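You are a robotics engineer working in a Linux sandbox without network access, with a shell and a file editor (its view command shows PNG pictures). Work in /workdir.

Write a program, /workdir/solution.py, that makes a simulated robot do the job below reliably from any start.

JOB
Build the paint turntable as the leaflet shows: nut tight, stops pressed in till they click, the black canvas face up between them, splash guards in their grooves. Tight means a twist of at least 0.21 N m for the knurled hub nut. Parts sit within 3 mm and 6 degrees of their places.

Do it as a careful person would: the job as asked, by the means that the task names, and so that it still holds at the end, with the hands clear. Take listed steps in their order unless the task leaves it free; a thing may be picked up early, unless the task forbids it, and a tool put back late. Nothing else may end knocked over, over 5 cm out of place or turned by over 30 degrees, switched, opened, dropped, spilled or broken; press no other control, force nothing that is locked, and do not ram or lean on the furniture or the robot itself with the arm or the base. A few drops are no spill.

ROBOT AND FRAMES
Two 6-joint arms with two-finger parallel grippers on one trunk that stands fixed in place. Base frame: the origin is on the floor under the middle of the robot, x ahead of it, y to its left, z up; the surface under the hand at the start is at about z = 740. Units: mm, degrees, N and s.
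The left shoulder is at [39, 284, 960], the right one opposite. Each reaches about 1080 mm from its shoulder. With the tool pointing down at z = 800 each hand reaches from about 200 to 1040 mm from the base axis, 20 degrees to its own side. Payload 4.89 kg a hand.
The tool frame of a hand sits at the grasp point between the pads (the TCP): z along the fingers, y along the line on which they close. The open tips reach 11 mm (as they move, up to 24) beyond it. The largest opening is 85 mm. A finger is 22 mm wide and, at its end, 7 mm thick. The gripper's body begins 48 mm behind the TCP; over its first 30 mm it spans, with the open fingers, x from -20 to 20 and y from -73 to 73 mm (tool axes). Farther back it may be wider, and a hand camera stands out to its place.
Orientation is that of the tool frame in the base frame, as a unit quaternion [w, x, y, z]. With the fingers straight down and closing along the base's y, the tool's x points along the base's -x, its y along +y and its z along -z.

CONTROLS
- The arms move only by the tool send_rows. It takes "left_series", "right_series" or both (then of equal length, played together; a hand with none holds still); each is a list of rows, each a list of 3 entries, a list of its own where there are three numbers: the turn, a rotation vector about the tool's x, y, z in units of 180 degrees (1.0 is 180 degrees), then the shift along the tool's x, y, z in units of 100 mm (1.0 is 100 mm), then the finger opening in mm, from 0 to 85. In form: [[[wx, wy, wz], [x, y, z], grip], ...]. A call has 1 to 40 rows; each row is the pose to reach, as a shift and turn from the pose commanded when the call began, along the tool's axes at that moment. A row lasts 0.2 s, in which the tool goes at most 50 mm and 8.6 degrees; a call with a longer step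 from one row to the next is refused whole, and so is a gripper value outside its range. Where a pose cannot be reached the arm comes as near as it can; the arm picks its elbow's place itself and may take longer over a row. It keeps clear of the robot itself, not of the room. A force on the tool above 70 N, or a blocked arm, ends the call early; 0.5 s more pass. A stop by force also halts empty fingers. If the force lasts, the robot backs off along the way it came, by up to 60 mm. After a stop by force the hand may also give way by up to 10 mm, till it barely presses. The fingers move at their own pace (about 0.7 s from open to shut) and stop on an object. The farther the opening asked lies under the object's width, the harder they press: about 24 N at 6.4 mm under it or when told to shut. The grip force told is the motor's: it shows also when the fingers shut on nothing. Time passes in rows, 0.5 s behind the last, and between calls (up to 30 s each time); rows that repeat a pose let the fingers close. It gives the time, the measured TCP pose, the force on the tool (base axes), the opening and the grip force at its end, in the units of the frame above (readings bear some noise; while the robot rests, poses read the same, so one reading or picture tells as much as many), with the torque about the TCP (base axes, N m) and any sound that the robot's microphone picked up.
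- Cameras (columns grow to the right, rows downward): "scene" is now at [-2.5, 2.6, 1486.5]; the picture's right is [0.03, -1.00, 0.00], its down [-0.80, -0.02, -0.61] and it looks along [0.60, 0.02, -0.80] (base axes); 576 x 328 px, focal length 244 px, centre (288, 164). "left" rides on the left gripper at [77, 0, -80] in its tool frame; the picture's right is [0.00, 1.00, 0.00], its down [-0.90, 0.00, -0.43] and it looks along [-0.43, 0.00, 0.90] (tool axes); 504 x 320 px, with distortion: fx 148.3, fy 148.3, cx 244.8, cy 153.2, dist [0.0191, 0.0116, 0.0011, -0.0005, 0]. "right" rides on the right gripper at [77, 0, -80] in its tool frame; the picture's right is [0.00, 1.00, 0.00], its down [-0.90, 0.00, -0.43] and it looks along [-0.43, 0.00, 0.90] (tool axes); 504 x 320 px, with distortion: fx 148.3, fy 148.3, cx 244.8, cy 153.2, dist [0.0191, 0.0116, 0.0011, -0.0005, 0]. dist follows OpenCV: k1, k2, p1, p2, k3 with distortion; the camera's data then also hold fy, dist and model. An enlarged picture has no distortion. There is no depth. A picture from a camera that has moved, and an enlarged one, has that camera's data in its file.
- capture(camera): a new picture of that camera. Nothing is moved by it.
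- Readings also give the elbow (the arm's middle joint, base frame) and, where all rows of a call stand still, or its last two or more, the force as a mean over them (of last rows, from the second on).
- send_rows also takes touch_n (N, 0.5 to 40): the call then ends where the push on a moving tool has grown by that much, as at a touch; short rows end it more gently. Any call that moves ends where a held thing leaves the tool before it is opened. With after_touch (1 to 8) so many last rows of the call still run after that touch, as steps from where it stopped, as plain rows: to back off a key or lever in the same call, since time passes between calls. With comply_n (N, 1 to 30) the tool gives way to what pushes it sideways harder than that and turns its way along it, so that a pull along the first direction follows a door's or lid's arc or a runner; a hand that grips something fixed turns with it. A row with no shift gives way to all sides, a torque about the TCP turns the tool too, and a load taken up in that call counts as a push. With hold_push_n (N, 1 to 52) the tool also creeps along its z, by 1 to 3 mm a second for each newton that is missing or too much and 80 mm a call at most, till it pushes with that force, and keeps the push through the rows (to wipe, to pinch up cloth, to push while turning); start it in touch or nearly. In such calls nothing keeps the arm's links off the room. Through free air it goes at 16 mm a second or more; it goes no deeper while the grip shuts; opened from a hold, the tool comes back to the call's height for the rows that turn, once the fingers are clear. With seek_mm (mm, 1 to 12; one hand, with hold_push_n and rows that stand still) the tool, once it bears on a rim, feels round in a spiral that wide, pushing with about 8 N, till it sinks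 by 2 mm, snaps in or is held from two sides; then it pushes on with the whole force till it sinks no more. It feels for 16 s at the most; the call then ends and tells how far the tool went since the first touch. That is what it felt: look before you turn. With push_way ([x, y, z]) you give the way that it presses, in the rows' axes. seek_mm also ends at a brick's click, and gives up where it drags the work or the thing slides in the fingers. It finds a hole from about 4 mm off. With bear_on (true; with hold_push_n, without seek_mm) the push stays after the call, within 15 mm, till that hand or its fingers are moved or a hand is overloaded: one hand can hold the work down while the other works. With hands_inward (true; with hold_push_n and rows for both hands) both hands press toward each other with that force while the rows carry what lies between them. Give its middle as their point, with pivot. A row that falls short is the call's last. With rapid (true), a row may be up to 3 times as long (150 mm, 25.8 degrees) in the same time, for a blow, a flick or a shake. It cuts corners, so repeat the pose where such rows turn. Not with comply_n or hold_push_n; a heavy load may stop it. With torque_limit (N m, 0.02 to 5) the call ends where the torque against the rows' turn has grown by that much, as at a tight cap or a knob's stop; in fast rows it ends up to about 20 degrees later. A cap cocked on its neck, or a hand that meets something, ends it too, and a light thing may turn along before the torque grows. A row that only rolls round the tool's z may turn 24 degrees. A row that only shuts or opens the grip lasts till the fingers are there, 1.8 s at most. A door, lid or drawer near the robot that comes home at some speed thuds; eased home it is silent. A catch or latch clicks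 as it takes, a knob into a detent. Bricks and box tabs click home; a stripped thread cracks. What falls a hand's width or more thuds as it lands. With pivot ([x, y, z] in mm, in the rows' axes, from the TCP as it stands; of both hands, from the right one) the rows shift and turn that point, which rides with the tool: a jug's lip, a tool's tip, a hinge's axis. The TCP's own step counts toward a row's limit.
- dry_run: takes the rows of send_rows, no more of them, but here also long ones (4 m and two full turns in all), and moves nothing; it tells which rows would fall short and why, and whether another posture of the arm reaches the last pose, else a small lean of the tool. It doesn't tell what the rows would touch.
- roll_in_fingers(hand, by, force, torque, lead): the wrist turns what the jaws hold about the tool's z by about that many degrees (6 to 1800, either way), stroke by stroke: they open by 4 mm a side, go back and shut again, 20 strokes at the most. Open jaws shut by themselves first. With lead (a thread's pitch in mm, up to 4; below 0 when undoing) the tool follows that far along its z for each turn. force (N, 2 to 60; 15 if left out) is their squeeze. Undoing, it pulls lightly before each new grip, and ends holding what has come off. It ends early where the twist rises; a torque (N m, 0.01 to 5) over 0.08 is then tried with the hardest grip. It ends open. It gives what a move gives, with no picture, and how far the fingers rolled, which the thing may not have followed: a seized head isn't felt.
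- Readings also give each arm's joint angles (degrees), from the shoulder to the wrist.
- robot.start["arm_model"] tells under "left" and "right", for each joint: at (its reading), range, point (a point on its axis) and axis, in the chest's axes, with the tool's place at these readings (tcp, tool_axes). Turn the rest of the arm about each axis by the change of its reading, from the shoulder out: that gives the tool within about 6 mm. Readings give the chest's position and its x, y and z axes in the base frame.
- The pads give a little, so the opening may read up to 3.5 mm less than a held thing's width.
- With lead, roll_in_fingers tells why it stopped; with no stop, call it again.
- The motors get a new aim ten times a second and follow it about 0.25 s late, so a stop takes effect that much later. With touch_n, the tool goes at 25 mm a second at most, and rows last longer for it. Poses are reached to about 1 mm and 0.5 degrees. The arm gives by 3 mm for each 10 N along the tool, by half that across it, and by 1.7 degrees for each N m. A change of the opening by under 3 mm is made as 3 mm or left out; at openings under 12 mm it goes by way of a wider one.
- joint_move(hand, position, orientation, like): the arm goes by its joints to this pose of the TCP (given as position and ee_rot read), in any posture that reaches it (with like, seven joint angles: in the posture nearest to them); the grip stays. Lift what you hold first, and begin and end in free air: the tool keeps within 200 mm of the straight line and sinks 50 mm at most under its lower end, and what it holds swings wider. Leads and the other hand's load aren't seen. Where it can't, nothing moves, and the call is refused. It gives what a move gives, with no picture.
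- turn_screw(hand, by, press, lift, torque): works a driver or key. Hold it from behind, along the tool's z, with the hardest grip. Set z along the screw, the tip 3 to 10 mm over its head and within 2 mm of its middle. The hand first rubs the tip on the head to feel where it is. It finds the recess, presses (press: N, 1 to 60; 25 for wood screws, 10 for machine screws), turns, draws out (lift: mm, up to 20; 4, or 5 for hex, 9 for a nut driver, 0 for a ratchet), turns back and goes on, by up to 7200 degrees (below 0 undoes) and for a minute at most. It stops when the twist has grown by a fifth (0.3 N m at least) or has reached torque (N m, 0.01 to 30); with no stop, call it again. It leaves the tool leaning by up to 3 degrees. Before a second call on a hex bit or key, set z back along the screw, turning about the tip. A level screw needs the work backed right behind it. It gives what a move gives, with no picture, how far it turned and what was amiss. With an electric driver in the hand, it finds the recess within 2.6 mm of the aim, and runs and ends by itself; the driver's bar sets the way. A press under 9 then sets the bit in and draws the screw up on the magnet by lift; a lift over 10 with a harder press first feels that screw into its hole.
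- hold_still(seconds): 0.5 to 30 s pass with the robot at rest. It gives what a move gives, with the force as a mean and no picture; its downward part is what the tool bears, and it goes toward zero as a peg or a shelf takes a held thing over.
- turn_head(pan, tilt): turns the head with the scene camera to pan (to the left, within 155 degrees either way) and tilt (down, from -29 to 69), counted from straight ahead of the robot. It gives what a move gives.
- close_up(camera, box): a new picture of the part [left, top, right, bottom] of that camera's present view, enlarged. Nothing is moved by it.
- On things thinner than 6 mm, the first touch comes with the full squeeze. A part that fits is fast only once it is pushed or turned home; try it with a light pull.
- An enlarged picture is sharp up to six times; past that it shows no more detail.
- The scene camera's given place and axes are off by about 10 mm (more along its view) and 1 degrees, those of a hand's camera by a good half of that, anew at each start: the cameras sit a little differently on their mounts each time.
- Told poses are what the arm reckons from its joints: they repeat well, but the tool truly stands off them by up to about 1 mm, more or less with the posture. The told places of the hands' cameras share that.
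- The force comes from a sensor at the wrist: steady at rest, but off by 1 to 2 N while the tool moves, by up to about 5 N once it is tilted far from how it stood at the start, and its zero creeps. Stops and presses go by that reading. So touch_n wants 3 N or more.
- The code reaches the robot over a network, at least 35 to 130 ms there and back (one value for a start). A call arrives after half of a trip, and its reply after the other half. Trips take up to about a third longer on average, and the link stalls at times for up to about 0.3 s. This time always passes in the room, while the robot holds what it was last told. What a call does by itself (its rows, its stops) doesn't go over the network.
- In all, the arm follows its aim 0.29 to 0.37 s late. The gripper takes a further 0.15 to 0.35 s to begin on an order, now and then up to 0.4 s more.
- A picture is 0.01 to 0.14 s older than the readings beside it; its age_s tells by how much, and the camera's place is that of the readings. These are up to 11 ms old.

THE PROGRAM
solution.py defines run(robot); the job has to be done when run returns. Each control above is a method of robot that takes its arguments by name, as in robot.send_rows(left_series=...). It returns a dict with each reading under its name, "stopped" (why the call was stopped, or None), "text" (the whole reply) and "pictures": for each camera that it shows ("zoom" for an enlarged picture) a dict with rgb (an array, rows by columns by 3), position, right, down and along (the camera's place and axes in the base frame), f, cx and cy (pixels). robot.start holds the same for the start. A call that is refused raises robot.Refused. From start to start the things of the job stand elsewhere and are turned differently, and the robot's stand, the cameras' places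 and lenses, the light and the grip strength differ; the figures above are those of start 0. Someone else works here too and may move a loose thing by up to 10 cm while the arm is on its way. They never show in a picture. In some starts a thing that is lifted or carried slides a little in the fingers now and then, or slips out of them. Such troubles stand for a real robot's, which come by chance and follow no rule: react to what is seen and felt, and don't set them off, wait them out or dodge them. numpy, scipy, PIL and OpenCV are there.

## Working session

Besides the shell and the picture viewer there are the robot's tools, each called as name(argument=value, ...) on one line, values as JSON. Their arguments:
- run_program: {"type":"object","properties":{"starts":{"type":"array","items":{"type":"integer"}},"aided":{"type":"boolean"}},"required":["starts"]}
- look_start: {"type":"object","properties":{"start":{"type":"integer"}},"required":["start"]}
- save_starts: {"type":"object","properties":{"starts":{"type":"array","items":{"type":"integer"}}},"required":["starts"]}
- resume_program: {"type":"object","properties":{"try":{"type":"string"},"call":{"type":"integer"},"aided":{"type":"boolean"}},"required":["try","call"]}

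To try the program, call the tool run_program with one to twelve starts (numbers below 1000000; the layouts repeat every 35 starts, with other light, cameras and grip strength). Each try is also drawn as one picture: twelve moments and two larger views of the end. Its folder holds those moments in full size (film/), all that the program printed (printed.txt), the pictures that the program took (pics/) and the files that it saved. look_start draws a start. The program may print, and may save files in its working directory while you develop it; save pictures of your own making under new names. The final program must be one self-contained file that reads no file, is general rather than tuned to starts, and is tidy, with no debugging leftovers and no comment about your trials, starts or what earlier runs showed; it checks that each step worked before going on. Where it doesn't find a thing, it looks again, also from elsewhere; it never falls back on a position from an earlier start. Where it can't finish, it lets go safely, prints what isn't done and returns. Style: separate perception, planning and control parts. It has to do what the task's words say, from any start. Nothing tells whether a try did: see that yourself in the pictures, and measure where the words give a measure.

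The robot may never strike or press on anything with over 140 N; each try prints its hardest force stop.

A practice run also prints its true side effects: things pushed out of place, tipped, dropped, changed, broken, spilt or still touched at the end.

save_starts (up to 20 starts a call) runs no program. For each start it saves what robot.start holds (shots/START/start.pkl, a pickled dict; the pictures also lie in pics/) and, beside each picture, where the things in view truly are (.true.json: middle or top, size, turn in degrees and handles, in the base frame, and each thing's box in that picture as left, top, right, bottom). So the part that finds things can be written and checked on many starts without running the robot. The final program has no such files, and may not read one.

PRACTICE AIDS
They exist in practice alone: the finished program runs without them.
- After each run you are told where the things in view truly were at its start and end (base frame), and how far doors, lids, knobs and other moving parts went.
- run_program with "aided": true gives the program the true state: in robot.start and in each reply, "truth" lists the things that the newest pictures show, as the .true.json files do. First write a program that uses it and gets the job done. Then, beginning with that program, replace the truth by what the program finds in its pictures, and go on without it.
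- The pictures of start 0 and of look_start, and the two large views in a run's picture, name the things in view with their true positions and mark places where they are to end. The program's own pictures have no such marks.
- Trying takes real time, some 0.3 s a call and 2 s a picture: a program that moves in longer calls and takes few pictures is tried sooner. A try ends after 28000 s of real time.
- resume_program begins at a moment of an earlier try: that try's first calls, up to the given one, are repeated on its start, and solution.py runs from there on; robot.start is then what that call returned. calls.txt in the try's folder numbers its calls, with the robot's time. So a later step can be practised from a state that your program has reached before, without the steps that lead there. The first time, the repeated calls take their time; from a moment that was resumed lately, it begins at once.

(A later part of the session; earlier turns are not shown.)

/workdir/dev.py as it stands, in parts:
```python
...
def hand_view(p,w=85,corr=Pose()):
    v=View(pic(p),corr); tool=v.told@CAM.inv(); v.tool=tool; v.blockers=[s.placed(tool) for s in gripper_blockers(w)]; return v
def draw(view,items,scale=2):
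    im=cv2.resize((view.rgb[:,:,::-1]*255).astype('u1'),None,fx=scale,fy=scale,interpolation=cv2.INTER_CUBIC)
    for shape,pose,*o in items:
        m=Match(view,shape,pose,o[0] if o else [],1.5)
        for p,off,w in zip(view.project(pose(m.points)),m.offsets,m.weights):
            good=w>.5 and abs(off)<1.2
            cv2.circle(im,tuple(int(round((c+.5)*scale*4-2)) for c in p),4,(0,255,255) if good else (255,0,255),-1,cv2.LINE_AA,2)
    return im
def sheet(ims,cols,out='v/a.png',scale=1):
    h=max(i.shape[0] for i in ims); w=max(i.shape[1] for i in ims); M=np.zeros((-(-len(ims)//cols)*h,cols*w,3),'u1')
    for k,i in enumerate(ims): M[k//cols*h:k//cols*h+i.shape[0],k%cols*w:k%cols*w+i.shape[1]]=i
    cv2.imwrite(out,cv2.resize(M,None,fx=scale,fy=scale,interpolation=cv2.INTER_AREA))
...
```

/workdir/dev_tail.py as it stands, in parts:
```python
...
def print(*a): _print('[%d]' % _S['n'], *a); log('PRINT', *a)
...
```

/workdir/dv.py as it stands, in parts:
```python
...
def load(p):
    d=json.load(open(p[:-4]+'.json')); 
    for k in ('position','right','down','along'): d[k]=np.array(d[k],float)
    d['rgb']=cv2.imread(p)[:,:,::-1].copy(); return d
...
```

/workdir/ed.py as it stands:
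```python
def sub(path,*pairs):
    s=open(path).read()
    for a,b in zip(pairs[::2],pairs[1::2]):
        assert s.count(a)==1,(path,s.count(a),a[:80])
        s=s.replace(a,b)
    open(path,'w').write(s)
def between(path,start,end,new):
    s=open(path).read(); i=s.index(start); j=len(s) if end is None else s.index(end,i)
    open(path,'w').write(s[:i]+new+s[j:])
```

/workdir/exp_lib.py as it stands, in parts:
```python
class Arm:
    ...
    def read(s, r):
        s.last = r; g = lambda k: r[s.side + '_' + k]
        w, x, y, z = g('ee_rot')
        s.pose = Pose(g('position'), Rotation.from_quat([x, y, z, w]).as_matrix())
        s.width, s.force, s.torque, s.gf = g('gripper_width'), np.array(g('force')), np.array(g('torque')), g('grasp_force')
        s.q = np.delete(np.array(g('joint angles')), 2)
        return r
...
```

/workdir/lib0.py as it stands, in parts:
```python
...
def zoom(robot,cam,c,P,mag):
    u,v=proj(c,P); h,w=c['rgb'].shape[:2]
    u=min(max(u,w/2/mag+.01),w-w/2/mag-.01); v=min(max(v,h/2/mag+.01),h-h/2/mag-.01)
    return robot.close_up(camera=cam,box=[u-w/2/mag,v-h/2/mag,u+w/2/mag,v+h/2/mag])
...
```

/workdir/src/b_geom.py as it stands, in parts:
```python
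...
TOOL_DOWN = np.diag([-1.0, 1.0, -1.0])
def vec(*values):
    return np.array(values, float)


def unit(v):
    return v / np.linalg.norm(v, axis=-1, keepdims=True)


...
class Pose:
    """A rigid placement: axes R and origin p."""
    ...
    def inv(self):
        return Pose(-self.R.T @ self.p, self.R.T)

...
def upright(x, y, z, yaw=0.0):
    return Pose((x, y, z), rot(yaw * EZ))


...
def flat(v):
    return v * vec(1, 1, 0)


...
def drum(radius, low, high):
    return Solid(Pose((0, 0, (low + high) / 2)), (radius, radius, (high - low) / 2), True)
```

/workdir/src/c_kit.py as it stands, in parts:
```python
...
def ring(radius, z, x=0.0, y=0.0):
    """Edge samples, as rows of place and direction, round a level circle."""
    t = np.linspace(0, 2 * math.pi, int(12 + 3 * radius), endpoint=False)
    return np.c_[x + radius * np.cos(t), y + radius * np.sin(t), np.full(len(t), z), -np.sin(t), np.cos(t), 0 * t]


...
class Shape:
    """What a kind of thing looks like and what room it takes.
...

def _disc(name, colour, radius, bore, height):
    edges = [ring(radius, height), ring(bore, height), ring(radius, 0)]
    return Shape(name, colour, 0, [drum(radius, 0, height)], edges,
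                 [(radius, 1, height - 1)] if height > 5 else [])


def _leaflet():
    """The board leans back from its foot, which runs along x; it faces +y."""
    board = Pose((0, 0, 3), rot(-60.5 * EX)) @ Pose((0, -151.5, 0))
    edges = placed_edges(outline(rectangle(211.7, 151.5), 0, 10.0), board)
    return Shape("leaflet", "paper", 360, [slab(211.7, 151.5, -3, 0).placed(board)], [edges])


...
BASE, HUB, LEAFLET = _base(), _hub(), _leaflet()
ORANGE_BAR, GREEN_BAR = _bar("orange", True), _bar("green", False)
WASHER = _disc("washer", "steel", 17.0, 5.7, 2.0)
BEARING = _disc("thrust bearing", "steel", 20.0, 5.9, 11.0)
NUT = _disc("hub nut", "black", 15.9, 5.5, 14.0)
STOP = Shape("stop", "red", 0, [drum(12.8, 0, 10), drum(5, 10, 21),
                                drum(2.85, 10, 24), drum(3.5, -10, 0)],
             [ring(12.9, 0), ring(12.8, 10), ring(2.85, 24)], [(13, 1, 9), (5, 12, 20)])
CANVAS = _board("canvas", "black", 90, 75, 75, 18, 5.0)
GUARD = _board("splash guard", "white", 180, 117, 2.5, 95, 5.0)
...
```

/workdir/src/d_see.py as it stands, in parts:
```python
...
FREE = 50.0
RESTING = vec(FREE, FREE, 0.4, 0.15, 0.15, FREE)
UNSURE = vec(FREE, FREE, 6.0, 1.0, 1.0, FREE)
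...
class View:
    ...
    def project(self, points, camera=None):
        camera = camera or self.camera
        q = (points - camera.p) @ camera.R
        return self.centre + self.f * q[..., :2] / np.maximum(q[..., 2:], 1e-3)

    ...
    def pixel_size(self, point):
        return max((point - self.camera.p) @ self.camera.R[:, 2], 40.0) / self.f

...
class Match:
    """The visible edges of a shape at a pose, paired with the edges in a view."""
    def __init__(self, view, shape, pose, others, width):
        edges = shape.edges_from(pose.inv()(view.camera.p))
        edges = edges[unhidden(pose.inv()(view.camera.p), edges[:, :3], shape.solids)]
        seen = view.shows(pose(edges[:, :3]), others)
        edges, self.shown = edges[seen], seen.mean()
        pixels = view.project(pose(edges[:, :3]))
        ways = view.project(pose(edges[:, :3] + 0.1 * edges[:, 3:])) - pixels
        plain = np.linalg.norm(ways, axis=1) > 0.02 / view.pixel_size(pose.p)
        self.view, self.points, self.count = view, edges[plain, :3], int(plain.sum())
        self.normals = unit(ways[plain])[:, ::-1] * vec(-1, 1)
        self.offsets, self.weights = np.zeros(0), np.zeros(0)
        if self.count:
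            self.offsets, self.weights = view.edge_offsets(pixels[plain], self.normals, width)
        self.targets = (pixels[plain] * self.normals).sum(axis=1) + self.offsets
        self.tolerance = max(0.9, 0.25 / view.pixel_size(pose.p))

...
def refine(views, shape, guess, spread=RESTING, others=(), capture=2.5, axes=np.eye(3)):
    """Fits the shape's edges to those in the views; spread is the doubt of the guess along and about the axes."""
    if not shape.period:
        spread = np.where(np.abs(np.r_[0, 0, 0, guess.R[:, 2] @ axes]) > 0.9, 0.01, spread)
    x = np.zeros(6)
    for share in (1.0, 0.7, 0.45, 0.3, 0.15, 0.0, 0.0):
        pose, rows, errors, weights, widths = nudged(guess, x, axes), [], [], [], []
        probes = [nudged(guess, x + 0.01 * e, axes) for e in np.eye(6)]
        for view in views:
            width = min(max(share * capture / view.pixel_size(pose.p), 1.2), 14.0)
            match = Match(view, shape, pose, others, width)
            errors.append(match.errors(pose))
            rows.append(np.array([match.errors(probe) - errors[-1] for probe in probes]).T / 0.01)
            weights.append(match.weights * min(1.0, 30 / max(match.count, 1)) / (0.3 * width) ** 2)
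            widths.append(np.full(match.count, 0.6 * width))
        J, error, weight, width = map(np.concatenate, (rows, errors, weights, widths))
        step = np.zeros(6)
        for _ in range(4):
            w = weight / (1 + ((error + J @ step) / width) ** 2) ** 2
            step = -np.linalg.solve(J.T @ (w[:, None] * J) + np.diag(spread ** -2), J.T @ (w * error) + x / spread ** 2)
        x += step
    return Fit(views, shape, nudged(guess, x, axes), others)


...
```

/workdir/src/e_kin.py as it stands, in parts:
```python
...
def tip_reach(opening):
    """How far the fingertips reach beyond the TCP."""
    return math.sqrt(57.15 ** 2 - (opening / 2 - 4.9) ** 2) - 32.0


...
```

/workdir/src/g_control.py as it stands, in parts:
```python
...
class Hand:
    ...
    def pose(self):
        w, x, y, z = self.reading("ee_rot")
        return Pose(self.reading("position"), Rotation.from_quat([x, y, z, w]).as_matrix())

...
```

```bash
cd /workdir && ls -l --time-style=full-iso runs/023_start8/state_*.json runs/023_start8/log.txt runs/023_start8/solution.py runs/023_start10/log.txt runs/023_start0/log.txt| awk '{print $7,$9}'; ls runs/023_start10/pics | head -80 | tr '\n' ' '; tail -n +151 <(grep -v send_rows runs/023_start8/log.txt) | cut -c1-200 | tail -32; grep -A30 "STEP 10" runs/023_start8/log.txt | cut -c1-250 | grep send_rows
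```

```text
14:13:47.612590527 runs/023_start0/log.txt
14:22:22.542187008 runs/023_start10/log.txt
15:13:38.866048854 runs/023_start8/log.txt
14:08:22.495014130 runs/023_start8/solution.py
14:12:14.059493112 runs/023_start8/state_01.json
14:14:59.512860035 runs/023_start8/state_02.json
14:19:35.590194506 runs/023_start8/state_03.json
14:21:21.402189754 runs/023_start8/state_04.json
14:23:34.368513371 runs/023_start8/state_05.json
14:28:02.454810457 runs/023_start8/state_06.json
14:30:14.967926827 runs/023_start8/state_07.json
14:32:12.372424409 runs/023_start8/state_08.json
14:52:17.550106396 runs/023_start8/state_09.json
15:09:00.426061358 runs/023_start8/state_10.json
15:13:05.846050337 runs/023_start8/state_11.json
000_left.json 000_left.png 000_right.json 000_right.png 000_scene.json 000_scene.png 008_scene.json 008_scene.png 009_zoom.json 009_zoom.png 012_zoom.json 012_zoom.png 015_zoom.json 015_zoom.png 017_zoom.json 017_zoom.png 020_zoom.json 020_zoom.png 022_zoom.json 022_zoom.png 025_zoom.json 025_zoom.png 030_zoom.json 030_zoom.png 033_zoom.json 033_zoom.png 035_zoom.json 035_zoom.png 038_zoom.json 038_zoom.png 040_zoom.json 040_zoom.png 046_zoom.json 046_zoom.png 050_zoom.json 050_zoom.png 053_zoom.json 053_zoom.png 056_zoom.json 056_zoom.png 058_zoom.json 058_zoom.png 061_zoom.json 061_zoom.png 063_zoom.json 063_zoom.png 065_zoom.json 065_zoom.png 068_zoom.json 068_zoom.png 074_zoom.json 074_zoom.png 085_zoom.json 085_zoom.png 087_zoom.json 087_zoom.png 096_zoom.json 096_zoom.png 098_zoom.json 098_zoom.png 108_zoom.json 108_zoom.png 110_zoom.json 110_zoom.png 119_zoom.json 119_zoom.png 121_zoom.json 121_zoom.png 129_zoom.json 129_zoom.png 132_zoom.json 132_zoom.png 140_zoom.json 140_zoom.png 142_zoom.json 142_zoom.png 151_zoom.json 151_zoom.png 153_zoom.json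 153_zoom.png [524 1013s] sight l green cross arm merit 0.78 sup 0.78 col 1.00 shown 0.35 n 90 (1 fits) moved [ 0.37 -0.13] -0.2 | err [ 0.2 -0.7 -0. ] yaw 0.1 truetilt 0
[526 1014s] load l stop merit 0.78 sup 0.78 col 0.78 shown 0.83 n 87 (1 fits) hold change [-1.68  0.02  1.36] [ 0.01  2.51 -0.  ]  | err [-79.5  81.3  19.9] yaw 0.0 truetilt 0
[532 1020s] sight l green cross arm merit 0.46 sup 0.95 col 0.18 shown 0.14 n 36 (1 fits) NONE | err [ 0.2 -0.7 -0. ] yaw 0.1 truetilt 0
[532 1020s] lower False off [ 0.21 -0.64  0.34]
[535 1022s] sight l green cross arm merit 0.80 sup 0.80 col 1.00 shown 0.35 n 90 (1 fits) moved [0.09 0.13] 0.2 | err [ 0.3 -0.6 -0. ] yaw 0.3 truetilt 0
[537 1024s] load l stop merit 0.77 sup 0.77 col 0.74 shown 0.86 n 90 (1 fits) hold change [-0.1   0.23 -0.15] [-0.04  0.07  0.  ]  | err [82.3 80.4 21.7] yaw 0.0 truetilt 0
[540 1027s] sight l green cross arm merit 0.44 sup 0.83 col 0.23 shown 0.14 n 36 (2 fits) NONE | err [ 0.3 -0.6 -0. ] yaw -0.7 truetilt 1
[540 1027s] lower False off [ 0.11 -0.04 -0.1 ]
[543 1030s] sight l green cross arm merit 0.79 sup 0.79 col 1.00 shown 0.35 n 90 (1 fits) moved [0.05 0.14] 0.2 | err [ 0.4 -0.5 -0. ] yaw -0.5 truetilt 0
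[545 1031s] load l stop merit 0.78 sup 0.78 col 0.81 shown 0.90 n 94 (1 fits) hold change [-0.12  0.1   0.79] [ 0.01  0.04 -0.  ]  | err [80.2 81.6 20.6] yaw 0.0 truetilt 0
[551 1037s] sight l green cross arm merit 0.52 sup 0.73 col 0.42 shown 0.14 n 37 (4 fits) moved [ 0.7 -1. ] 1.6 | err [ 1.1 -2.5 -1. ] yaw 1.1 truetilt 3
[551 1037s] lower False off [-0.51 -0.02  0.01]
[554 1040s] sight l green cross arm merit 0.78 sup 0.78 col 1.00 shown 0.35 n 91 (1 fits) moved [ 0.13 -0.3 ] -0.4 | err [ 0.5 -0.8 -0. ] yaw 0.2 truetilt 0
[556 1041s] load l stop merit 0.77 sup 0.77 col 0.70 shown 0.84 n 88 (1 fits) hold change [ 0.12 -0.15 -0.75] [ 0.01 -0.18 -0.  ]  | err [80.9 79.9 21.2] yaw 0.0 truetilt 0
[562 1046s] sight l green cross arm merit 0.48 sup 0.93 col 0.21 shown 0.14 n 37 (1 fits) NONE | err [ 0.5 -0.8 -0. ] yaw -0.8 truetilt 0
[562 1046s] lower False off [ 0.15  0.09 -0.05]
[565 1049s] sight l green cross arm merit 0.79 sup 0.79 col 1.00 shown 0.35 n 90 (1 fits) moved [-0.17 -0.09] 0.4 | err [ 0.3 -0.9 -0. ] yaw -0.4 truetilt 0
[567 1050s] load l stop merit 0.78 sup 0.78 col 0.73 shown 0.86 n 90 (1 fits) hold change [ 0.    0.05 -0.1 ] [-0.02  0.2   0.  ]  | err [80.6 80.6 21.1] yaw 0.0 truetilt 0
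[573 1056s] sight l green cross arm merit 0.90 sup 0.96 col 0.63 shown 0.14 n 36 (1 fits) moved [-0.2   0.05] -0.5 | err [ 0.1 -0.8 -0. ] yaw 0.1 truetilt 0
[573 1056s] lower True off [ 0.23 -0.19  0.66]
[576 1059s] sight l stop merit 0.65 sup 0.65 col 1.00 shown 1.00 n 112 (2 fits) moved [-0.92 -0.36] -0.0 | err [79.6 79.8  2. ] yaw 0.0 truetilt 0
[576 1059s] === STEP 10 press the stops home cpu 123 pics 145
[590 1087s] pressed 4.685138317999304
[593 1097s] sight l green cross arm merit 0.94 sup 0.94 col 0.95 shown 0.53 n 132 (1 fits) moved [-0.62 -0.27] -1.2 | err [-0.3 -1.1 -0. ] yaw -0.6 truetilt 0
[594 1097s] sight l orange cross arm merit 0.97 sup 0.97 col 1.00 shown 0.40 n 83 (1 fits) moved [-0.05  0.13] 0.2 | err [-0.4 -0.5 -0. ] yaw -0.5 truetilt 0
[608 1129s] pressed 4.739332512937892
[613 1145s] sight l green cross arm merit 0.71 sup 0.71 col 1.00 shown 0.54 n 137 (1 fits) moved [0.33 0.56] -0.3 | err [ 0.  -0.6 -0. ] yaw 0.2 truetilt 0
[614 1145s] sight l orange cross arm merit 0.95 sup 0.95 col 1.00 shown 0.51 n 137 (1 fits) moved [ 0.06 -0.04] 0.0 | err [-0. -1. -0.] yaw 0.3 truetilt 0
[614 1145s] === STEP 11 lay in the canvas cpu 133 pics 149
[616 1148s] sight l canvas merit 0.84 sup 0.84 col 1.00 shown 1.00 n 158 (1 fits) moved [1.36 1.76] -0.1 | err [ 0.3 -0.9  0. ] yaw -0.0 truetilt 0
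[616 1148s] PRINT Stopped: there is no way to the cross arm. Not done: lay in the canvas; square the cross to the base; put in the splash guards.
[617 1162s] END cpu 140 pics 150
[579 1073s]    send_rows [('l', [565.7, -9.0, 862.5], [-1.0, 0.0, 2.1], 0.0), ('r', [738.5, -11.8, 863.4], [0.2, -0.4, -0.2], 0.0)]   
[588 1084s]    send_rows [('l', [565.7, -9.4, 855.2], [-1.6, -0.5, 17.0], 0.0), ('r', [739.7, -10.2, 856.1], [0.8, 0.3, 12.6], 0.0)]   
[589 1086s]    send_rows [('l', [565.4, -9.9, 854.2], [-2.6, 0.0, 29.1], 0.0), ('r', [739.9, -10.7, 855.1], [-1.0, 0.9, 24.8], 0.0)]  ['heard: snap, snap'] 
[590 1087s]    send_rows [('l', [565.5, -7.5, 869.4], [0.0, 0.1, 0.5], 0.0), ('r', [737.4, -12.7, 870.7], [0.1, -0.4, -0.9], 0.0)]   
[597 1115s]    send_rows [('l', [655.2, 72.0, 863.7], [0.5, 0.3, 2.1], 0.0), ('r', [652.7, -90.2, 864.5], [0.0, 0.0, -0.1], 0.0)]   
[606 1126s]    send_rows [('l', [654.7, 71.1, 856.0], [-0.5, 0.1, 15.2], 0.0), ('r', [654.3, -90.2, 856.2], [-0.2, -1.4, 13.7], 0.0)]   
[607 1128s]    send_rows [('l', [654.7, 71.9, 855.1], [-2.3, 1.8, 28.9], 0.0), ('r', [654.3, -90.3, 855.3], [-1.4, -2.9, 28.9], 0.0)]  ['heard: snap, snap'] 
[608 1129s]    send_rows [('l', [654.1, 72.0, 870.1], [0.4, 0.0, 0.2], 0.0), ('r', [652.1, -89.6, 870.7], [-0.1, -0.1, -0.4], 0.0)]   
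```

```bash
cd /workdir && cat >> dev.py <<'E'
def run_state(run,k=1):
    d=json.load(open(f'runs/{run}/state_{k:02d}.json')); return d
def mount_of(run,side,k=1): return Pose(*run_state(run,k)['hands'][side]['mount'])
def log_pics(run):
    """call number -> picture path"""
    calls=[int(l.split()[0]) for l in open(f'runs/{run}/calls.txt') if 'close_up' in l]
    return dict(zip(calls,sorted(glob.glob(f'runs/{run}/pics/*zoom.png'))))
E
cat > t15.py <<'E'
exec(open('dev.py').read())
ims=[]
for run,side,call,shape,w,tips in (('023_start10','right',67,WASHER,34,-5),('023_start8','left',56,WASHER,33,-5),('023_start8','left',348,STOP,26,1.5),('023_start8','left',303,NUT,31,2),('023_start8','left',120,BEARING,39,2),('023_start8','left',202,HUB,56,6)):
    v=hand_view(log_pics(run)[call],w,mount_of(run,side)); tool=v.tool
    g=Pose(tool((0,0,tip_reach(2*shape.radius)+tips)),tool.R@TOOL_DOWN)
    f=refine([v],shape,g,vec(4,.4,2,.3,4,3),(),2.0,tool.R); print(shape.name,tool.inv()(f.pose.p)-tool.inv()(g.p),f.merit,v.f,v.size)
    ims.append(draw(v,[(shape,f.pose)],2))
sheet(ims,2,scale=.95)
E
python3 t15.py
```

```text
washer [-1.58  0.07  2.85] 0.7902048470402302 716.9 [504. 319.]
washer [-0.69 -0.3  -1.43] 0.6718923340408635 808.2 [504. 319.]
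stop [-1.5  -0.07  1.47] 0.7782403115460248 775.7 [504. 319.]
hub nut [-0.21 -0.12  1.82] 0.8247095114039411 724.2 [504. 319.]
thrust bearing [-0.28 -0.08  1.12] 0.8043184278165342 671.2 [504. 319.]
hub [-0.72 -0.04  0.6 ] 0.7034064917528112 368.9 [504. 319.]
```

View /workdir/v/a.png

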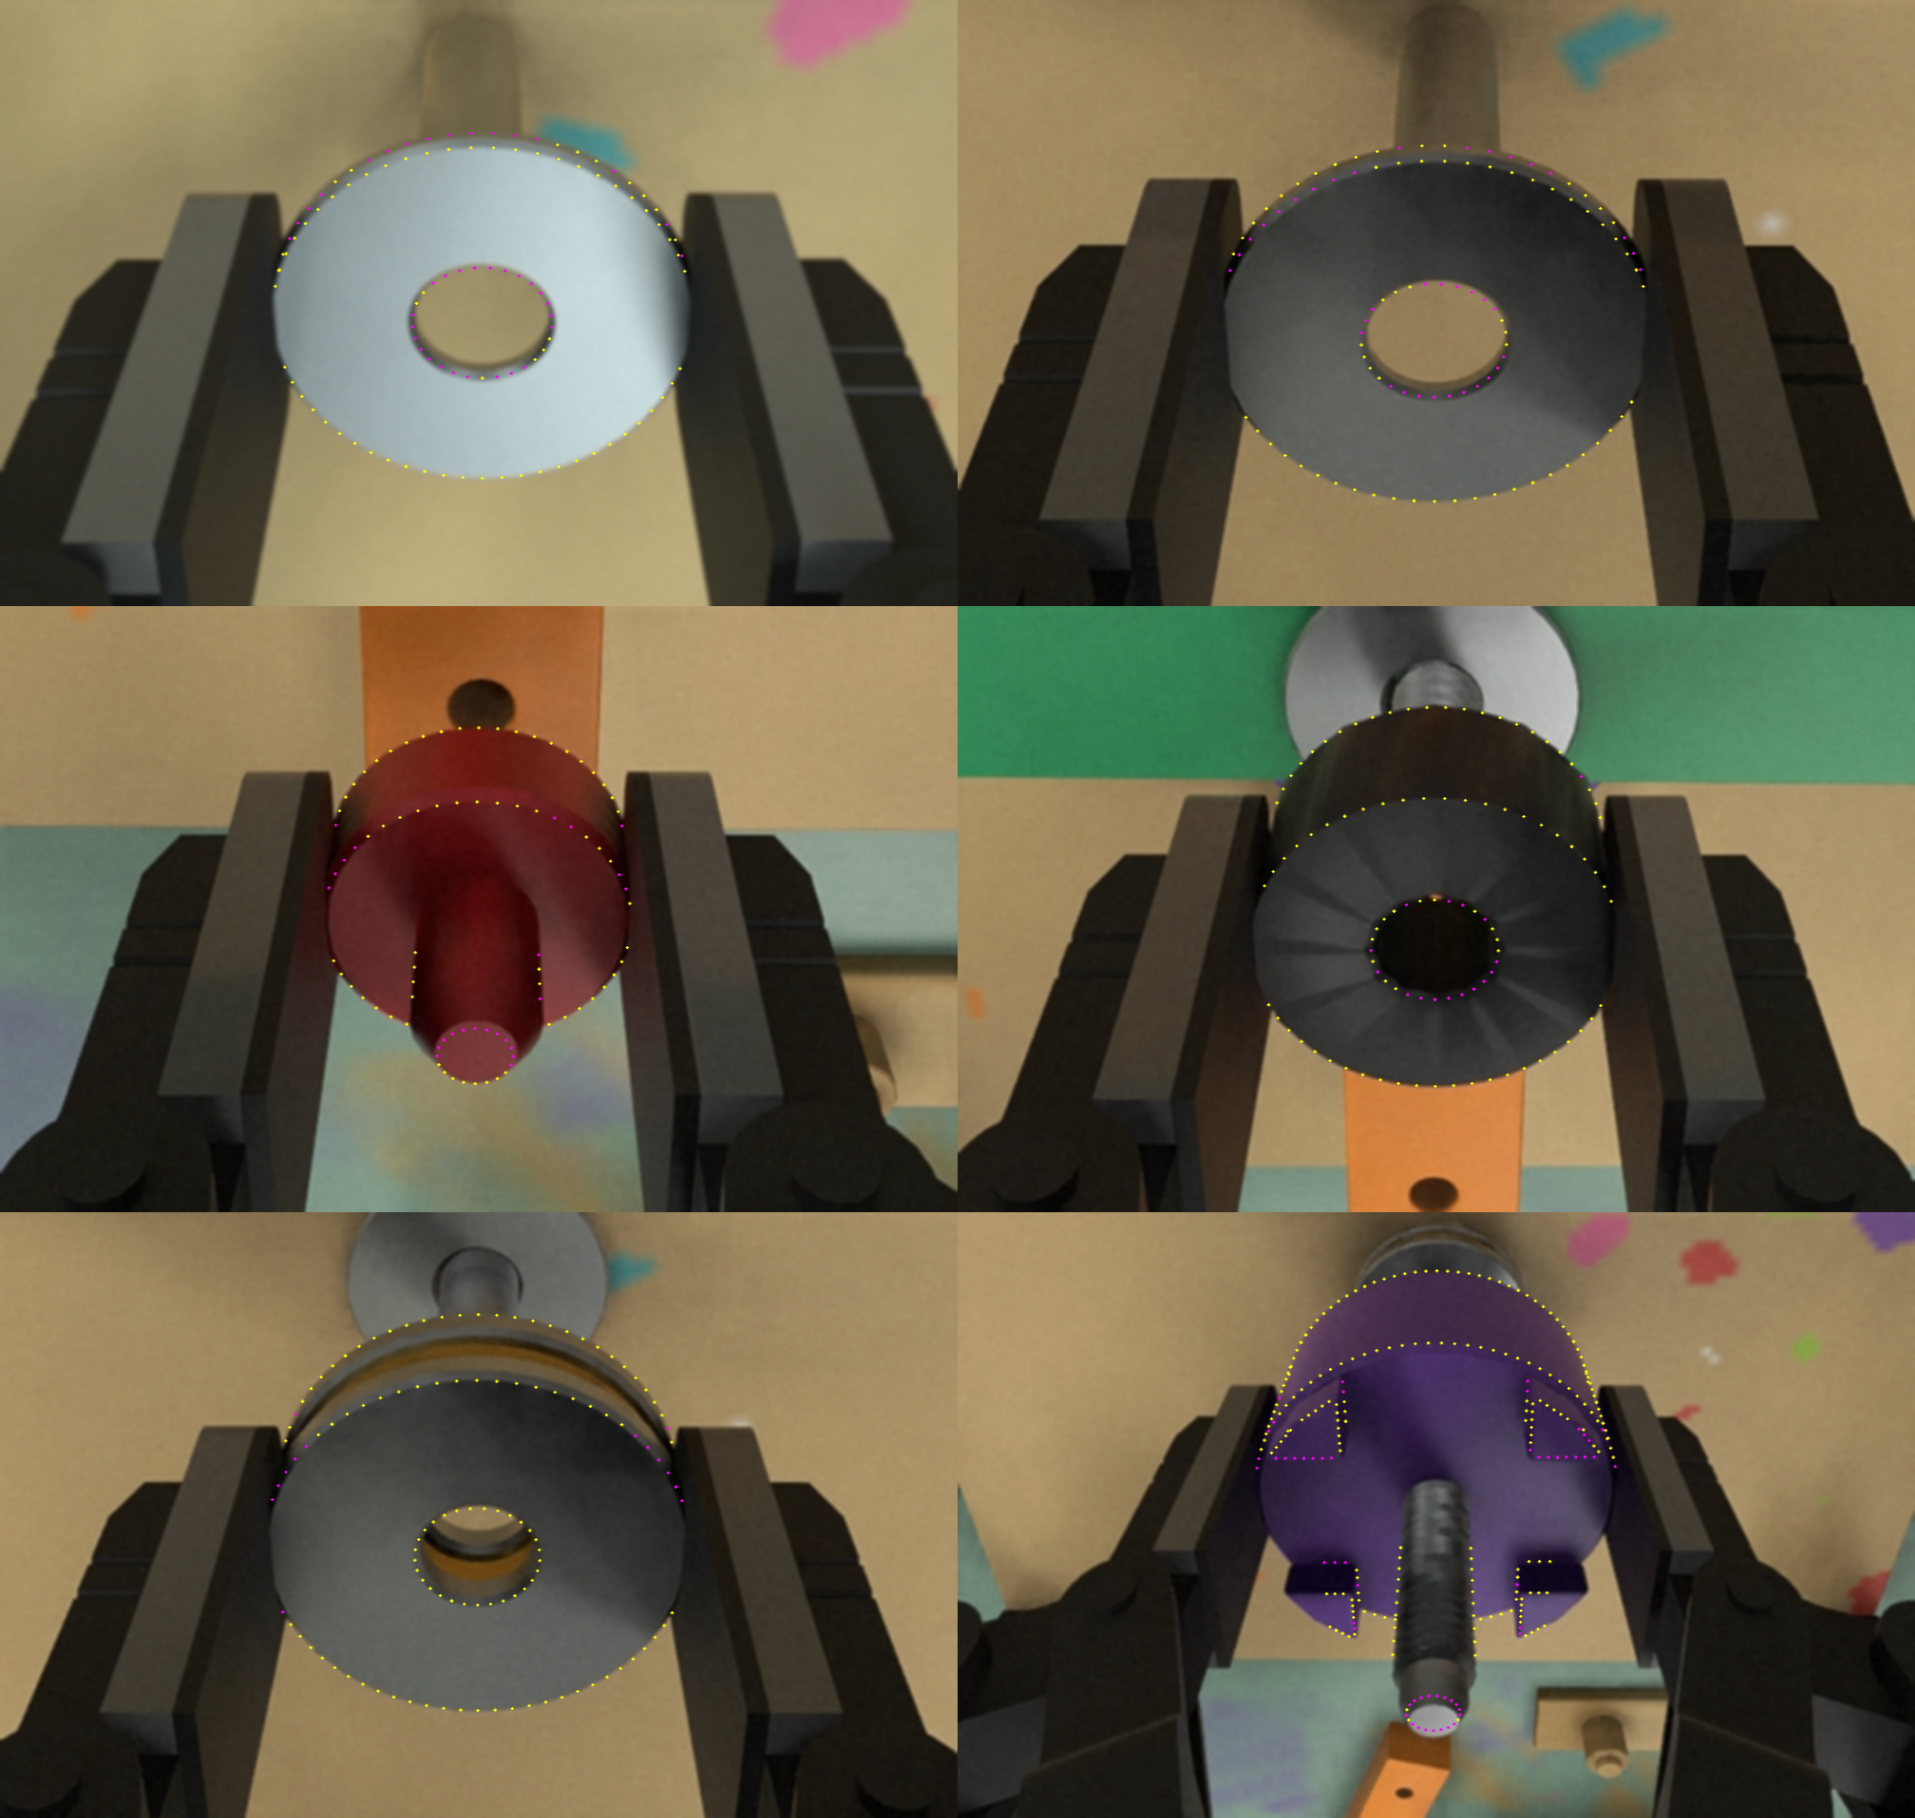

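```bash
cd /workdir && cat > t15.py <<'E'
exec(open('dev.py').read())
ims=[]; run='023_start8'
for call,shape,w,p in ((105,BEARING,53,(338,-231.5,740,0)),(291,NUT,45,(266,44,740,0)),(45,WASHER,47,(841.5,48,758,0)),(336,STOP,39,(446,135,754,0)),(191,HUB,69,(400,63,740,95)),(301,HUB,31,(655,-10.5,770,177))):
    v=hand_view(log_pics(run)[call],w,mount_of(run,'left'))
    f=refine([v],shape,upright(*p)); print(shape.name,f.pose.p,f.merit,v.f,v.pixel_size(f.pose.p))
    ims.append(draw(v,[(shape,f.pose)],2))
sheet(ims,2,scale=.95)
E
python3 t15.py
```

```text
thrust bearing [ 338.06 -231.12  739.37] 0.4772564110461115 745.5 0.22761841526926552
hub nut [266.3   44.18 739.56] 0.5414782785011791 812.6 0.2113212602492084
washer [841.82  47.68 756.53] 0.7475118394332118 857.8 0.19304693600754796
stop [446.37 134.7  753.63] 0.6515001040058095 888.9 0.1913930428981675
hub [399.96  62.74 739.82] 0.7454373001323168 623.5 0.3099789570098386
hub [655.05 -10.89 770.22] 0.12348499754922472 888.9 0.26218703717180336
```

View /workdir/v/a.png

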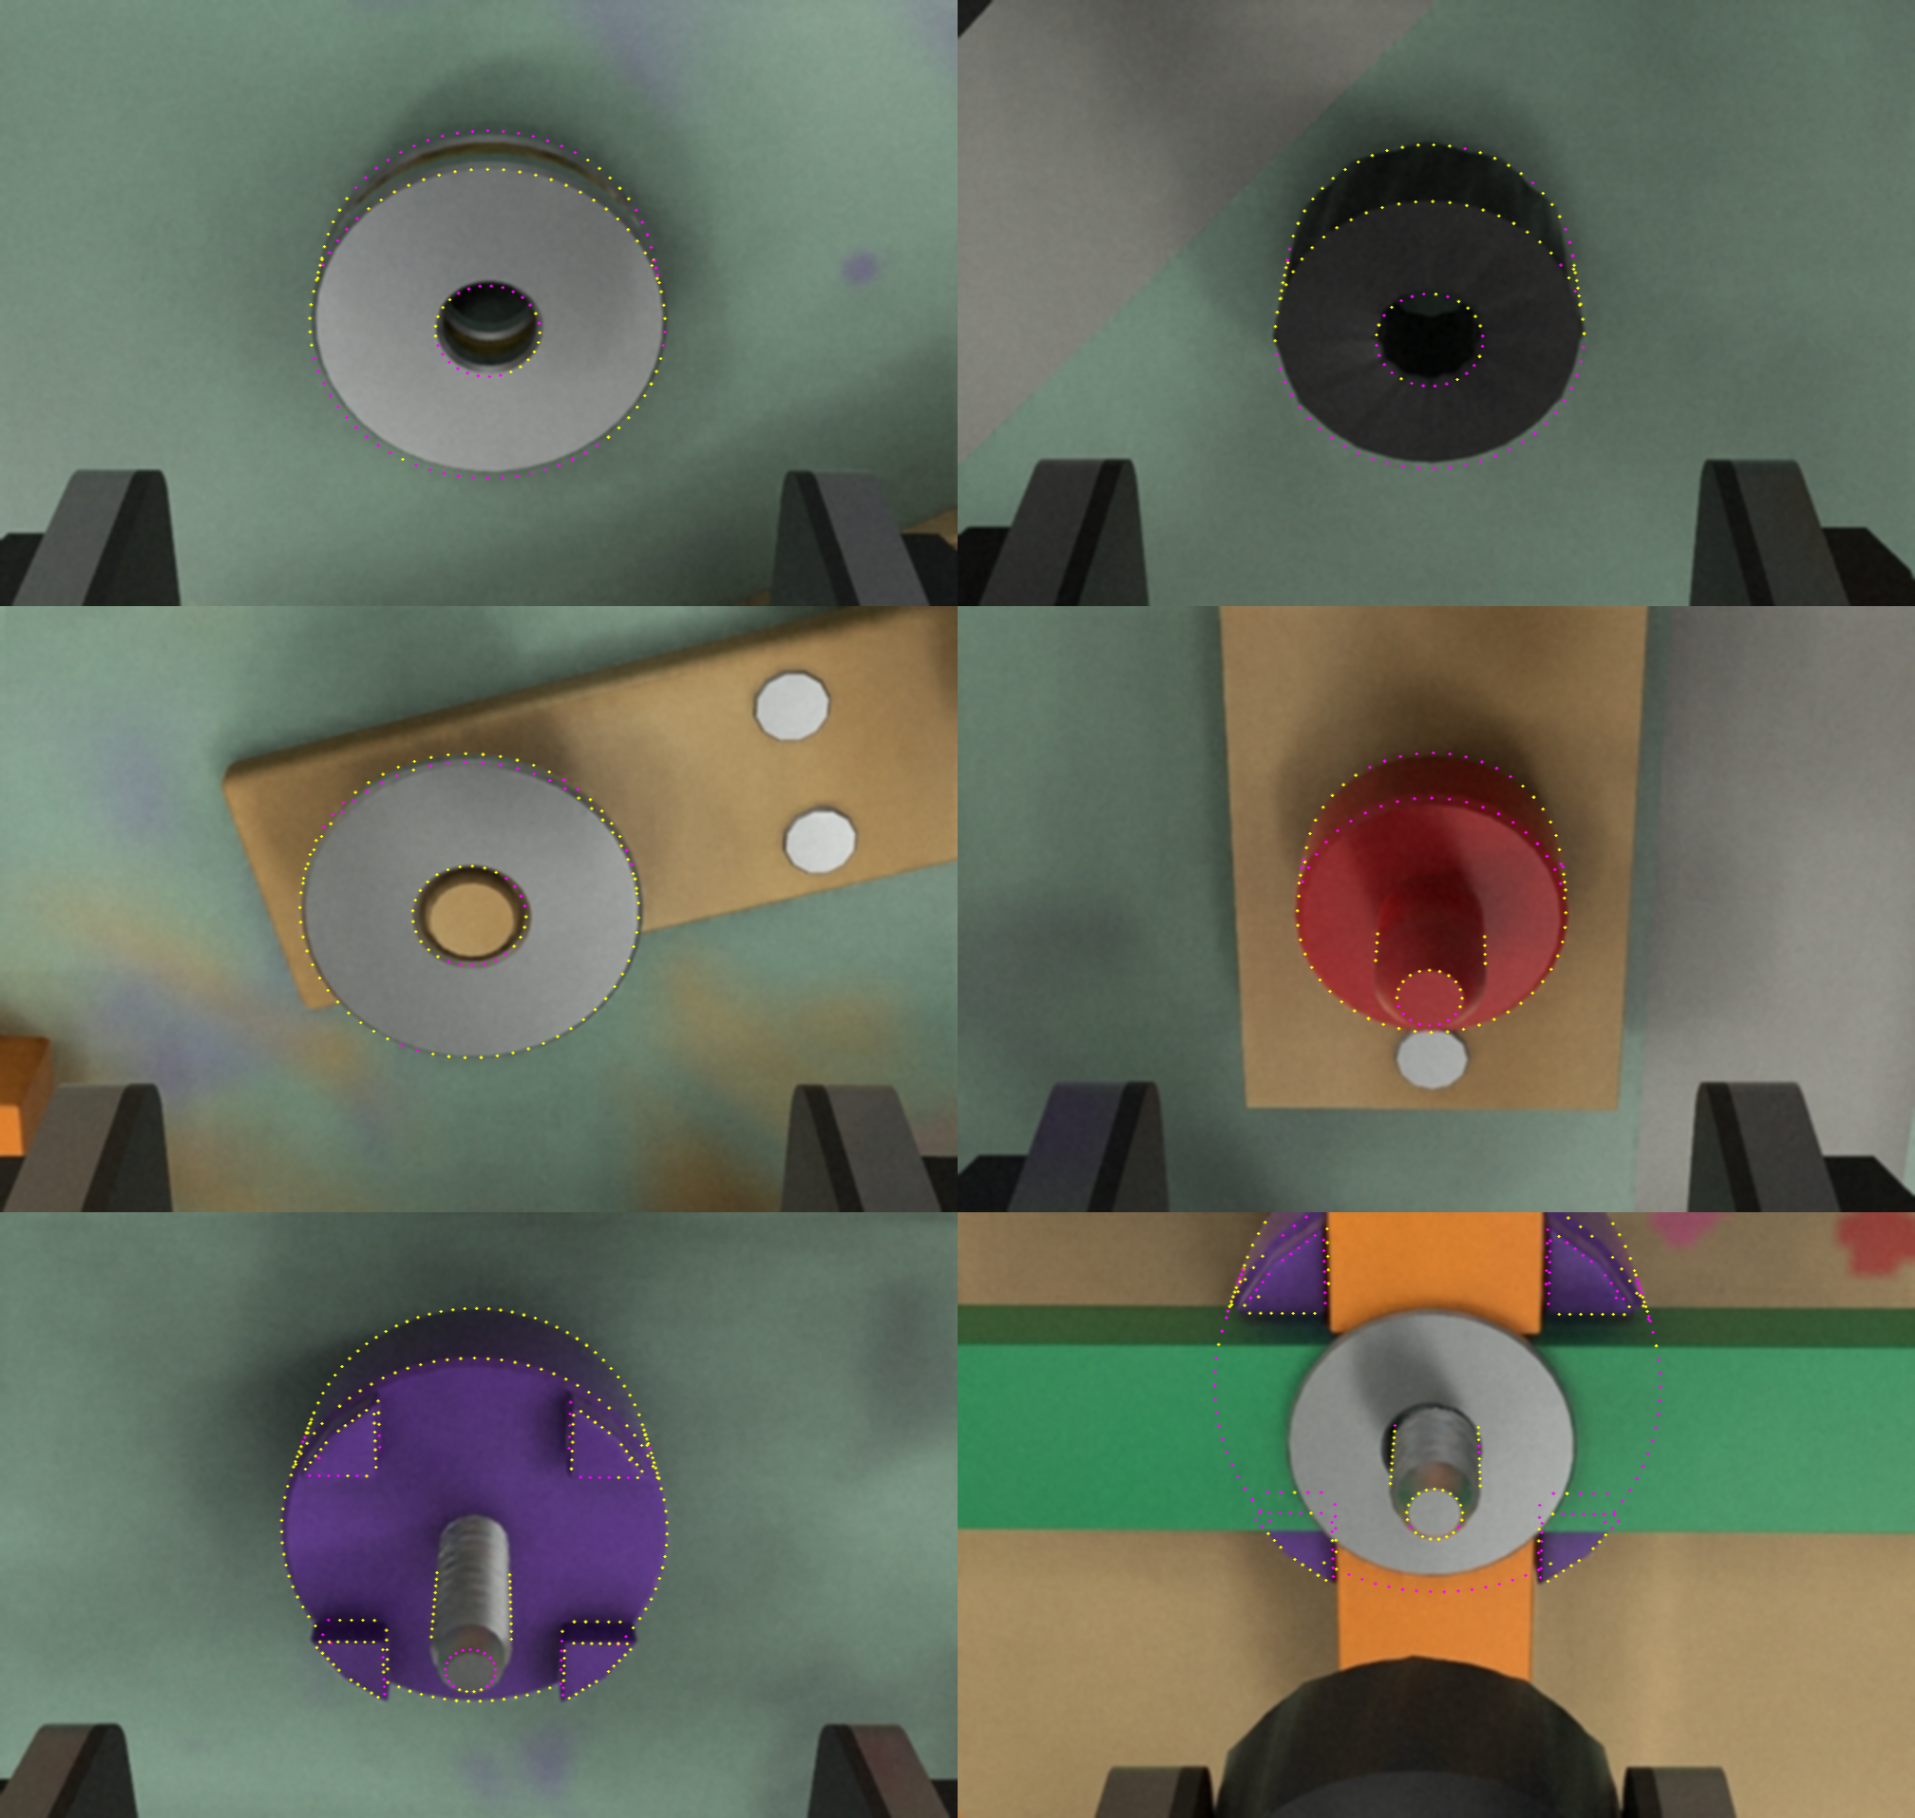

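```bash
cd /workdir && cat > t16.py <<'E'
exec(open('dev.py').read())
import re
SH={s.name:s for s in (BASE,HUB,ORANGE_BAR,GREEN_BAR,WASHER,BEARING,NUT,STOP,CANVAS,GUARD)}
def rings(v,shape,pose):
    """median radial offset in mm for each (radius,z) ring, near and far half"""
    m=Match(v,shape,pose,[],2.5); P=m.points; r=np.hypot(P[:,0],P[:,1]); out={}
    d=((v.project(pose(P+.1*P*vec(1,1,0)/r[:,None]))-v.project(pose(P)))*m.normals).sum(1)/.1
    eye=unit(flat(pose.inv()(v.camera.p))); c=P@eye/r
    for key in sorted({(round(a,2),round(z,1)) for a,z in zip(r,P[:,2])}):
        k=(abs(r-key[0])<.02)&(abs(P[:,2]-key[1])<.06)&(m.weights>.5)&(abs(d)>1)
        if k.sum()>6: out[key]=[round(float(np.median((m.offsets/d)[kk])),2) if kk.sum()>2 else None for kk in (k&(c>.6),k&(abs(c)<=.6),k&(c<-.6))]
    return out
cases=[('023_start8','left',c,sh,w,p) for c,sh,w,p in ((105,BEARING,53,(338,-231.5,740)),(109,BEARING,53,(338,-231.5,740)),(189,BEARING,51,(655,-10.7,759)),(291,NUT,45,(266,44,740)),(312,NUT,43,(655.5,-10.2,819)),(45,WASHER,47,(841.5,48,758)),(270,WASHER,47,(841.5,119.5,758)),(103,WASHER,45,(655,-10.8,757)),(289,WASHER,45,(655.5,-10.5,808)),(336,STOP,39,(446,135,754)),(403,STOP,39,(337.5,135,754)),(359,STOP,39,(392,135,754)))]
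cases+=[('023_start8','right',319,NUT,46,(656.4,-9.2,819)),('023_start8','right',329,NUT,46,(656.2,-9.4,810)),('023_start10','right',55,WASHER,47,(892,-50,758)),('023_start1','right',60,WASHER,47,(892,-51,758))]
for run,side,call,shape,w,p in sorted(cases,key=lambda c:c[3].name):
    v=hand_view(log_pics(run)[call],w,mount_of(run,side)); v.blockers=[]
    f=refine([v],shape,upright(*p),vec(50,50,.01,.01,.01,1)); print(shape.name[:6],call,f.pose.p,'%.2f'%f.merit,' '.join('%s:%s'%(tuple(map(float,k)),x) for k,x in rings(v,shape,f.pose).items()))
E
python3 t16.py
```

```text
hub nu 291 [266.15  44.29 740.  ] 0.52 (5.5, 14.0):[0.38, -0.38, -0.95] (15.9, 0.0):[-0.09, -0.17, None] (15.9, 14.0):[0.02, -0.18, -0.93]
hub nu 312 [655.25 -10.34 819.  ] 0.56 (5.5, 14.0):[0.28, -0.07, -0.97] (15.9, 0.0):[0.03, -0.27, None] (15.9, 14.0):[-0.04, -0.29, -0.88]
hub nu 319 [656.18  -9.25 819.  ] 0.56 (5.5, 14.0):[0.22, -0.12, -0.98] (15.9, 0.0):[0.03, -0.13, None] (15.9, 14.0):[-0.02, -0.31, -0.94]
hub nu 329 [655.1   -9.53 810.  ] 0.63 (5.5, 14.0):[-0.49, -0.1, -0.32] (15.9, 0.0):[0.03, 0.05, None] (15.9, 14.0):[-0.95, -0.13, 0.01]
stop 336 [446.12 134.7  754.  ] 0.64 (2.85, 24.0):[-0.05, 0.1, 0.5] (12.8, 10.0):[0.36, 0.11, -0.07] (12.9, 0.0):[-0.37, -0.09, None]
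stop 403 [338.01 134.79 754.  ] 0.64 (2.85, 24.0):[-0.07, 0.09, 0.36] (12.8, 10.0):[0.34, 0.15, -0.04] (12.9, 0.0):[-0.4, -0.11, None]
stop 359 [392.24 134.71 754.  ] 0.66 (2.85, 24.0):[-0.1, 0.08, 0.64] (12.8, 10.0):[0.31, 0.11, -0.03] (12.9, 0.0):[-0.42, -0.11, None]
thrust 105 [ 337.9  -231.31  740.  ] 0.44 (5.9, 11.0):[0.52, -0.08, -0.54] (20.0, 0.0):[-0.45, -0.08, None] (20.0, 11.0):[-0.03, -0.46, -1.22]
thrust 109 [ 337.73 -231.49  740.  ] 0.56 (5.9, 11.0):[-0.04, 0.05, 0.03] (20.0, 0.0):[-0.22, -0.13, None] (20.0, 11.0):[-0.54, -0.58, -0.64]
thrust 189 [654.64 -10.68 759.  ] 0.73 (5.9, 11.0):[-0.33, 0.08, 0.61] (20.0, 0.0):[-0.08, -0.29, None] (20.0, 11.0):[-0.03, -0.08, -0.09]
washer 45 [841.06  48.22 758.  ] 0.67 (5.7, 2.0):[-0.1, 0.13, -0.46] (17.0, 0.0):[-0.36, -0.13, None] (17.0, 2.0):[0.15, -0.03, -0.37]
washer 270 [841.26 119.94 758.  ] 0.70 (5.7, 2.0):[0.24, 0.15, 0.04] (17.0, 0.0):[-0.04, -0.13, None] (17.0, 2.0):[-0.33, -0.29, -0.61]
washer 103 [655.18 -11.37 757.  ] 0.62 (5.7, 2.0):[0.39, -0.06, None] (17.0, 0.0):[-0.2, -0.21, None] (17.0, 2.0):[0.04, -0.15, -0.62]
washer 289 [655.99 -11.73 808.  ] 0.51 (5.7, 2.0):[0.12, 0.24, 0.41] (17.0, 0.0):[-0.18, -0.25, None] (17.0, 2.0):[0.05, -0.23, -0.82]
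washer 55 [891.95 -49.92 758.  ] 0.64 (5.7, 2.0):[0.14, 0.09, -0.02] (17.0, 0.0):[-0.1, -0.07, None] (17.0, 2.0):[-0.34, -0.17, -0.68]
washer 60 [892.28 -51.05 758.  ] 0.69 (5.7, 2.0):[0.24, 0.14, -0.01] (17.0, 0.0):[-0.06, -0.12, None] (17.0, 2.0):[-0.36, -0.48, -0.7]
```

```bash
cd /workdir && cat > /tmp/e.py <<'E'
import sys; sys.path.insert(0,'/workdir')
from ed import *
between('src/c_kit.py','def _disc(','def _leaflet','''def _disc(name, colour, radius, bore, height):
    """Its rims are bevelled."""
    edges = [ring(radius - 0.3, height - 0.1), ring(bore, height), ring(radius - 0.2, 0.1)]
    return Shape(name, colour, 0, [drum(radius - 0.3, 0, height - 0.1)], edges,
                 [(radius - 0.1, 1, height - 1)] if height > 5 else [])


''')
sub('src/c_kit.py','"steel", 17.0, 5.7,','"steel", 17.0, 5.85,','"black", 15.9, 5.5,','"black", 15.75, 5.25,',
'''[drum(12.8, 0, 10), drum(5, 10, 21),
                                drum(2.85, 10, 24), drum(3.5, -10, 0)],
             [ring(12.9, 0), ring(12.8, 10), ring(2.85, 24)], [(13, 1, 9), (5, 12, 20)])''','''[drum(12.8, 0, 9.3), drum(5, 9, 21), drum(3, 9, 24), drum(3.5, -10, 0)],
             [ring(12.8, 0), ring(12.85, 9.3), ring(3, 24)], [(13, 1, 8.5), (5, 12, 20)])''')
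sub('src/d_see.py','RESTING = vec(FREE, FREE, 0.4, 0.15, 0.15, FREE)','RESTING = vec(FREE, FREE, 0.05, 0.1, 0.1, FREE)',
'max(0.9, 0.25 / view.pixel_size(pose.p))','max(0.9, 0.42 / view.pixel_size(pose.p))',
'width = min(max(share * capture / view.pixel_size(pose.p), 1.2), 14.0)','pixel = view.pixel_size(pose.p)\n            width = min(max(share * capture / pixel, 0.4 / pixel, 1.2), 14.0)',
'widths.append(np.full(match.count, 0.6 * width))','widths.append(np.full(match.count, max(0.6 * width, 0.6 / pixel)))')
E
python3 /tmp/e.py; python3 t16.py; cat > t17.py <<'E'
exec(open('dev.py').read())
P=log_pics('023_start0'); print(list(P))
sheet([cv2.imread(P[c]) for c in list(P)[-14:]],4)
E
python3 t17.py
```

```text
hub nu 291 [265.74  44.64 740.  ] 0.91 (5.25, 14.0):[0.2, -0.02, -0.31] (15.45, 13.9):[-0.03, 0.17, 0.07] (15.55, 0.1):[-0.12, -0.05, None]
hub nu 312 [654.75 -10.28 819.  ] 0.92 (5.25, 14.0):[0.2, -0.09, -0.33] (15.45, 13.9):[-0.05, 0.14, 0.04] (15.55, 0.1):[-0.06, -0.1, None]
hub nu 319 [655.66  -9.3  819.  ] 0.94 (5.25, 14.0):[0.15, -0.12, -0.36] (15.45, 13.9):[-0.08, 0.06, 0.05] (15.55, 0.1):[-0.06, -0.09, None]
hub nu 329 [655.63  -9.45 810.  ] 0.91 (5.25, 14.0):[0.2, -0.15, -0.58] (15.45, 13.9):[-0.07, 0.01, 0.04] (15.55, 0.1):[-0.12, 0.12, None]
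stop 336 [446.35 134.7  754.  ] 0.94 (3.0, 24.0):[-0.0, 0.02, 0.4] (12.8, 0.0):[-0.06, 0.1, None] (12.85, 9.3):[0.25, 0.14, 0.08]
stop 403 [338.26 134.75 754.  ] 0.94 (3.0, 24.0):[-0.0, 0.01, 0.23] (12.8, 0.0):[-0.07, 0.1, None] (12.85, 9.3):[0.22, 0.15, 0.09]
stop 359 [392.51 134.68 754.  ] 0.95 (3.0, 24.0):[-0.01, 0.0, 0.25] (12.8, 0.0):[-0.07, 0.05, None] (12.85, 9.3):[0.21, 0.13, 0.09]
thrust 105 [ 337.59 -231.62  740.  ] 0.74 (5.9, 11.0):[0.14, 0.02, -0.16] (19.7, 10.9):[-0.12, -0.3, -0.46] (19.8, 0.1):[-0.53, -0.1, None]
thrust 109 [ 337.86 -231.4   740.  ] 0.79 (5.9, 11.0):[0.08, 0.06, -0.1] (19.7, 10.9):[-0.15, -0.28, -0.39] (19.8, 0.1):[-0.63, 0.08, None]
thrust 189 [654.99 -10.98 759.  ] 0.78 (5.9, 11.0):[0.11, 0.02, None] (19.7, 10.9):[0.48, -0.04, -0.11] (19.8, 0.1):[-0.59, -0.06, None]
washer 45 [841.14  47.98 758.  ] 0.94 (5.85, 2.0):[-0.09, 0.02, -0.05] (16.7, 1.9):[-0.08, 0.04, -0.05] (16.8, 0.1):[0.0, -0.08, None]
washer 270 [841.15 119.89 758.  ] 0.97 (5.85, 2.0):[0.0, 0.0, -0.0] (16.7, 1.9):[-0.12, 0.01, -0.16] (16.8, 0.1):[0.09, -0.09, None]
washer 103 [655.08 -11.07 757.  ] 0.85 (5.85, 2.0):[0.2, 0.0, 0.09] (16.7, 1.9):[-0.02, -0.04, -0.03] (16.8, 0.1):[-0.16, -0.07, None]
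washer 289 [655.72 -11.47 808.  ] 0.90 (5.85, 2.0):[-0.03, 0.03, -0.31] (16.7, 1.9):[-0.05, -0.17, -0.24] (16.8, 0.1):[-0.12, -0.21, None]
washer 55 [891.81 -50.04 758.  ] 0.96 (5.85, 2.0):[-0.15, -0.07, -0.09] (16.7, 1.9):[-0.17, -0.07, -0.24] (16.8, 0.1):[0.03, 0.01, None]
washer 60 [892.15 -51.08 758.  ] 0.97 (5.85, 2.0):[-0.02, -0.03, -0.04] (16.7, 1.9):[-0.2, -0.19, -0.23] (16.8, 0.1):[0.04, -0.3, None]
[7, 9, 11, 13, 15, 17, 19, 23, 25, 27, 29, 31, 34, 37, 39, 41, 43, 45, 47, 49, 51, 53, 55, 57, 59, 61, 63, 65]
```

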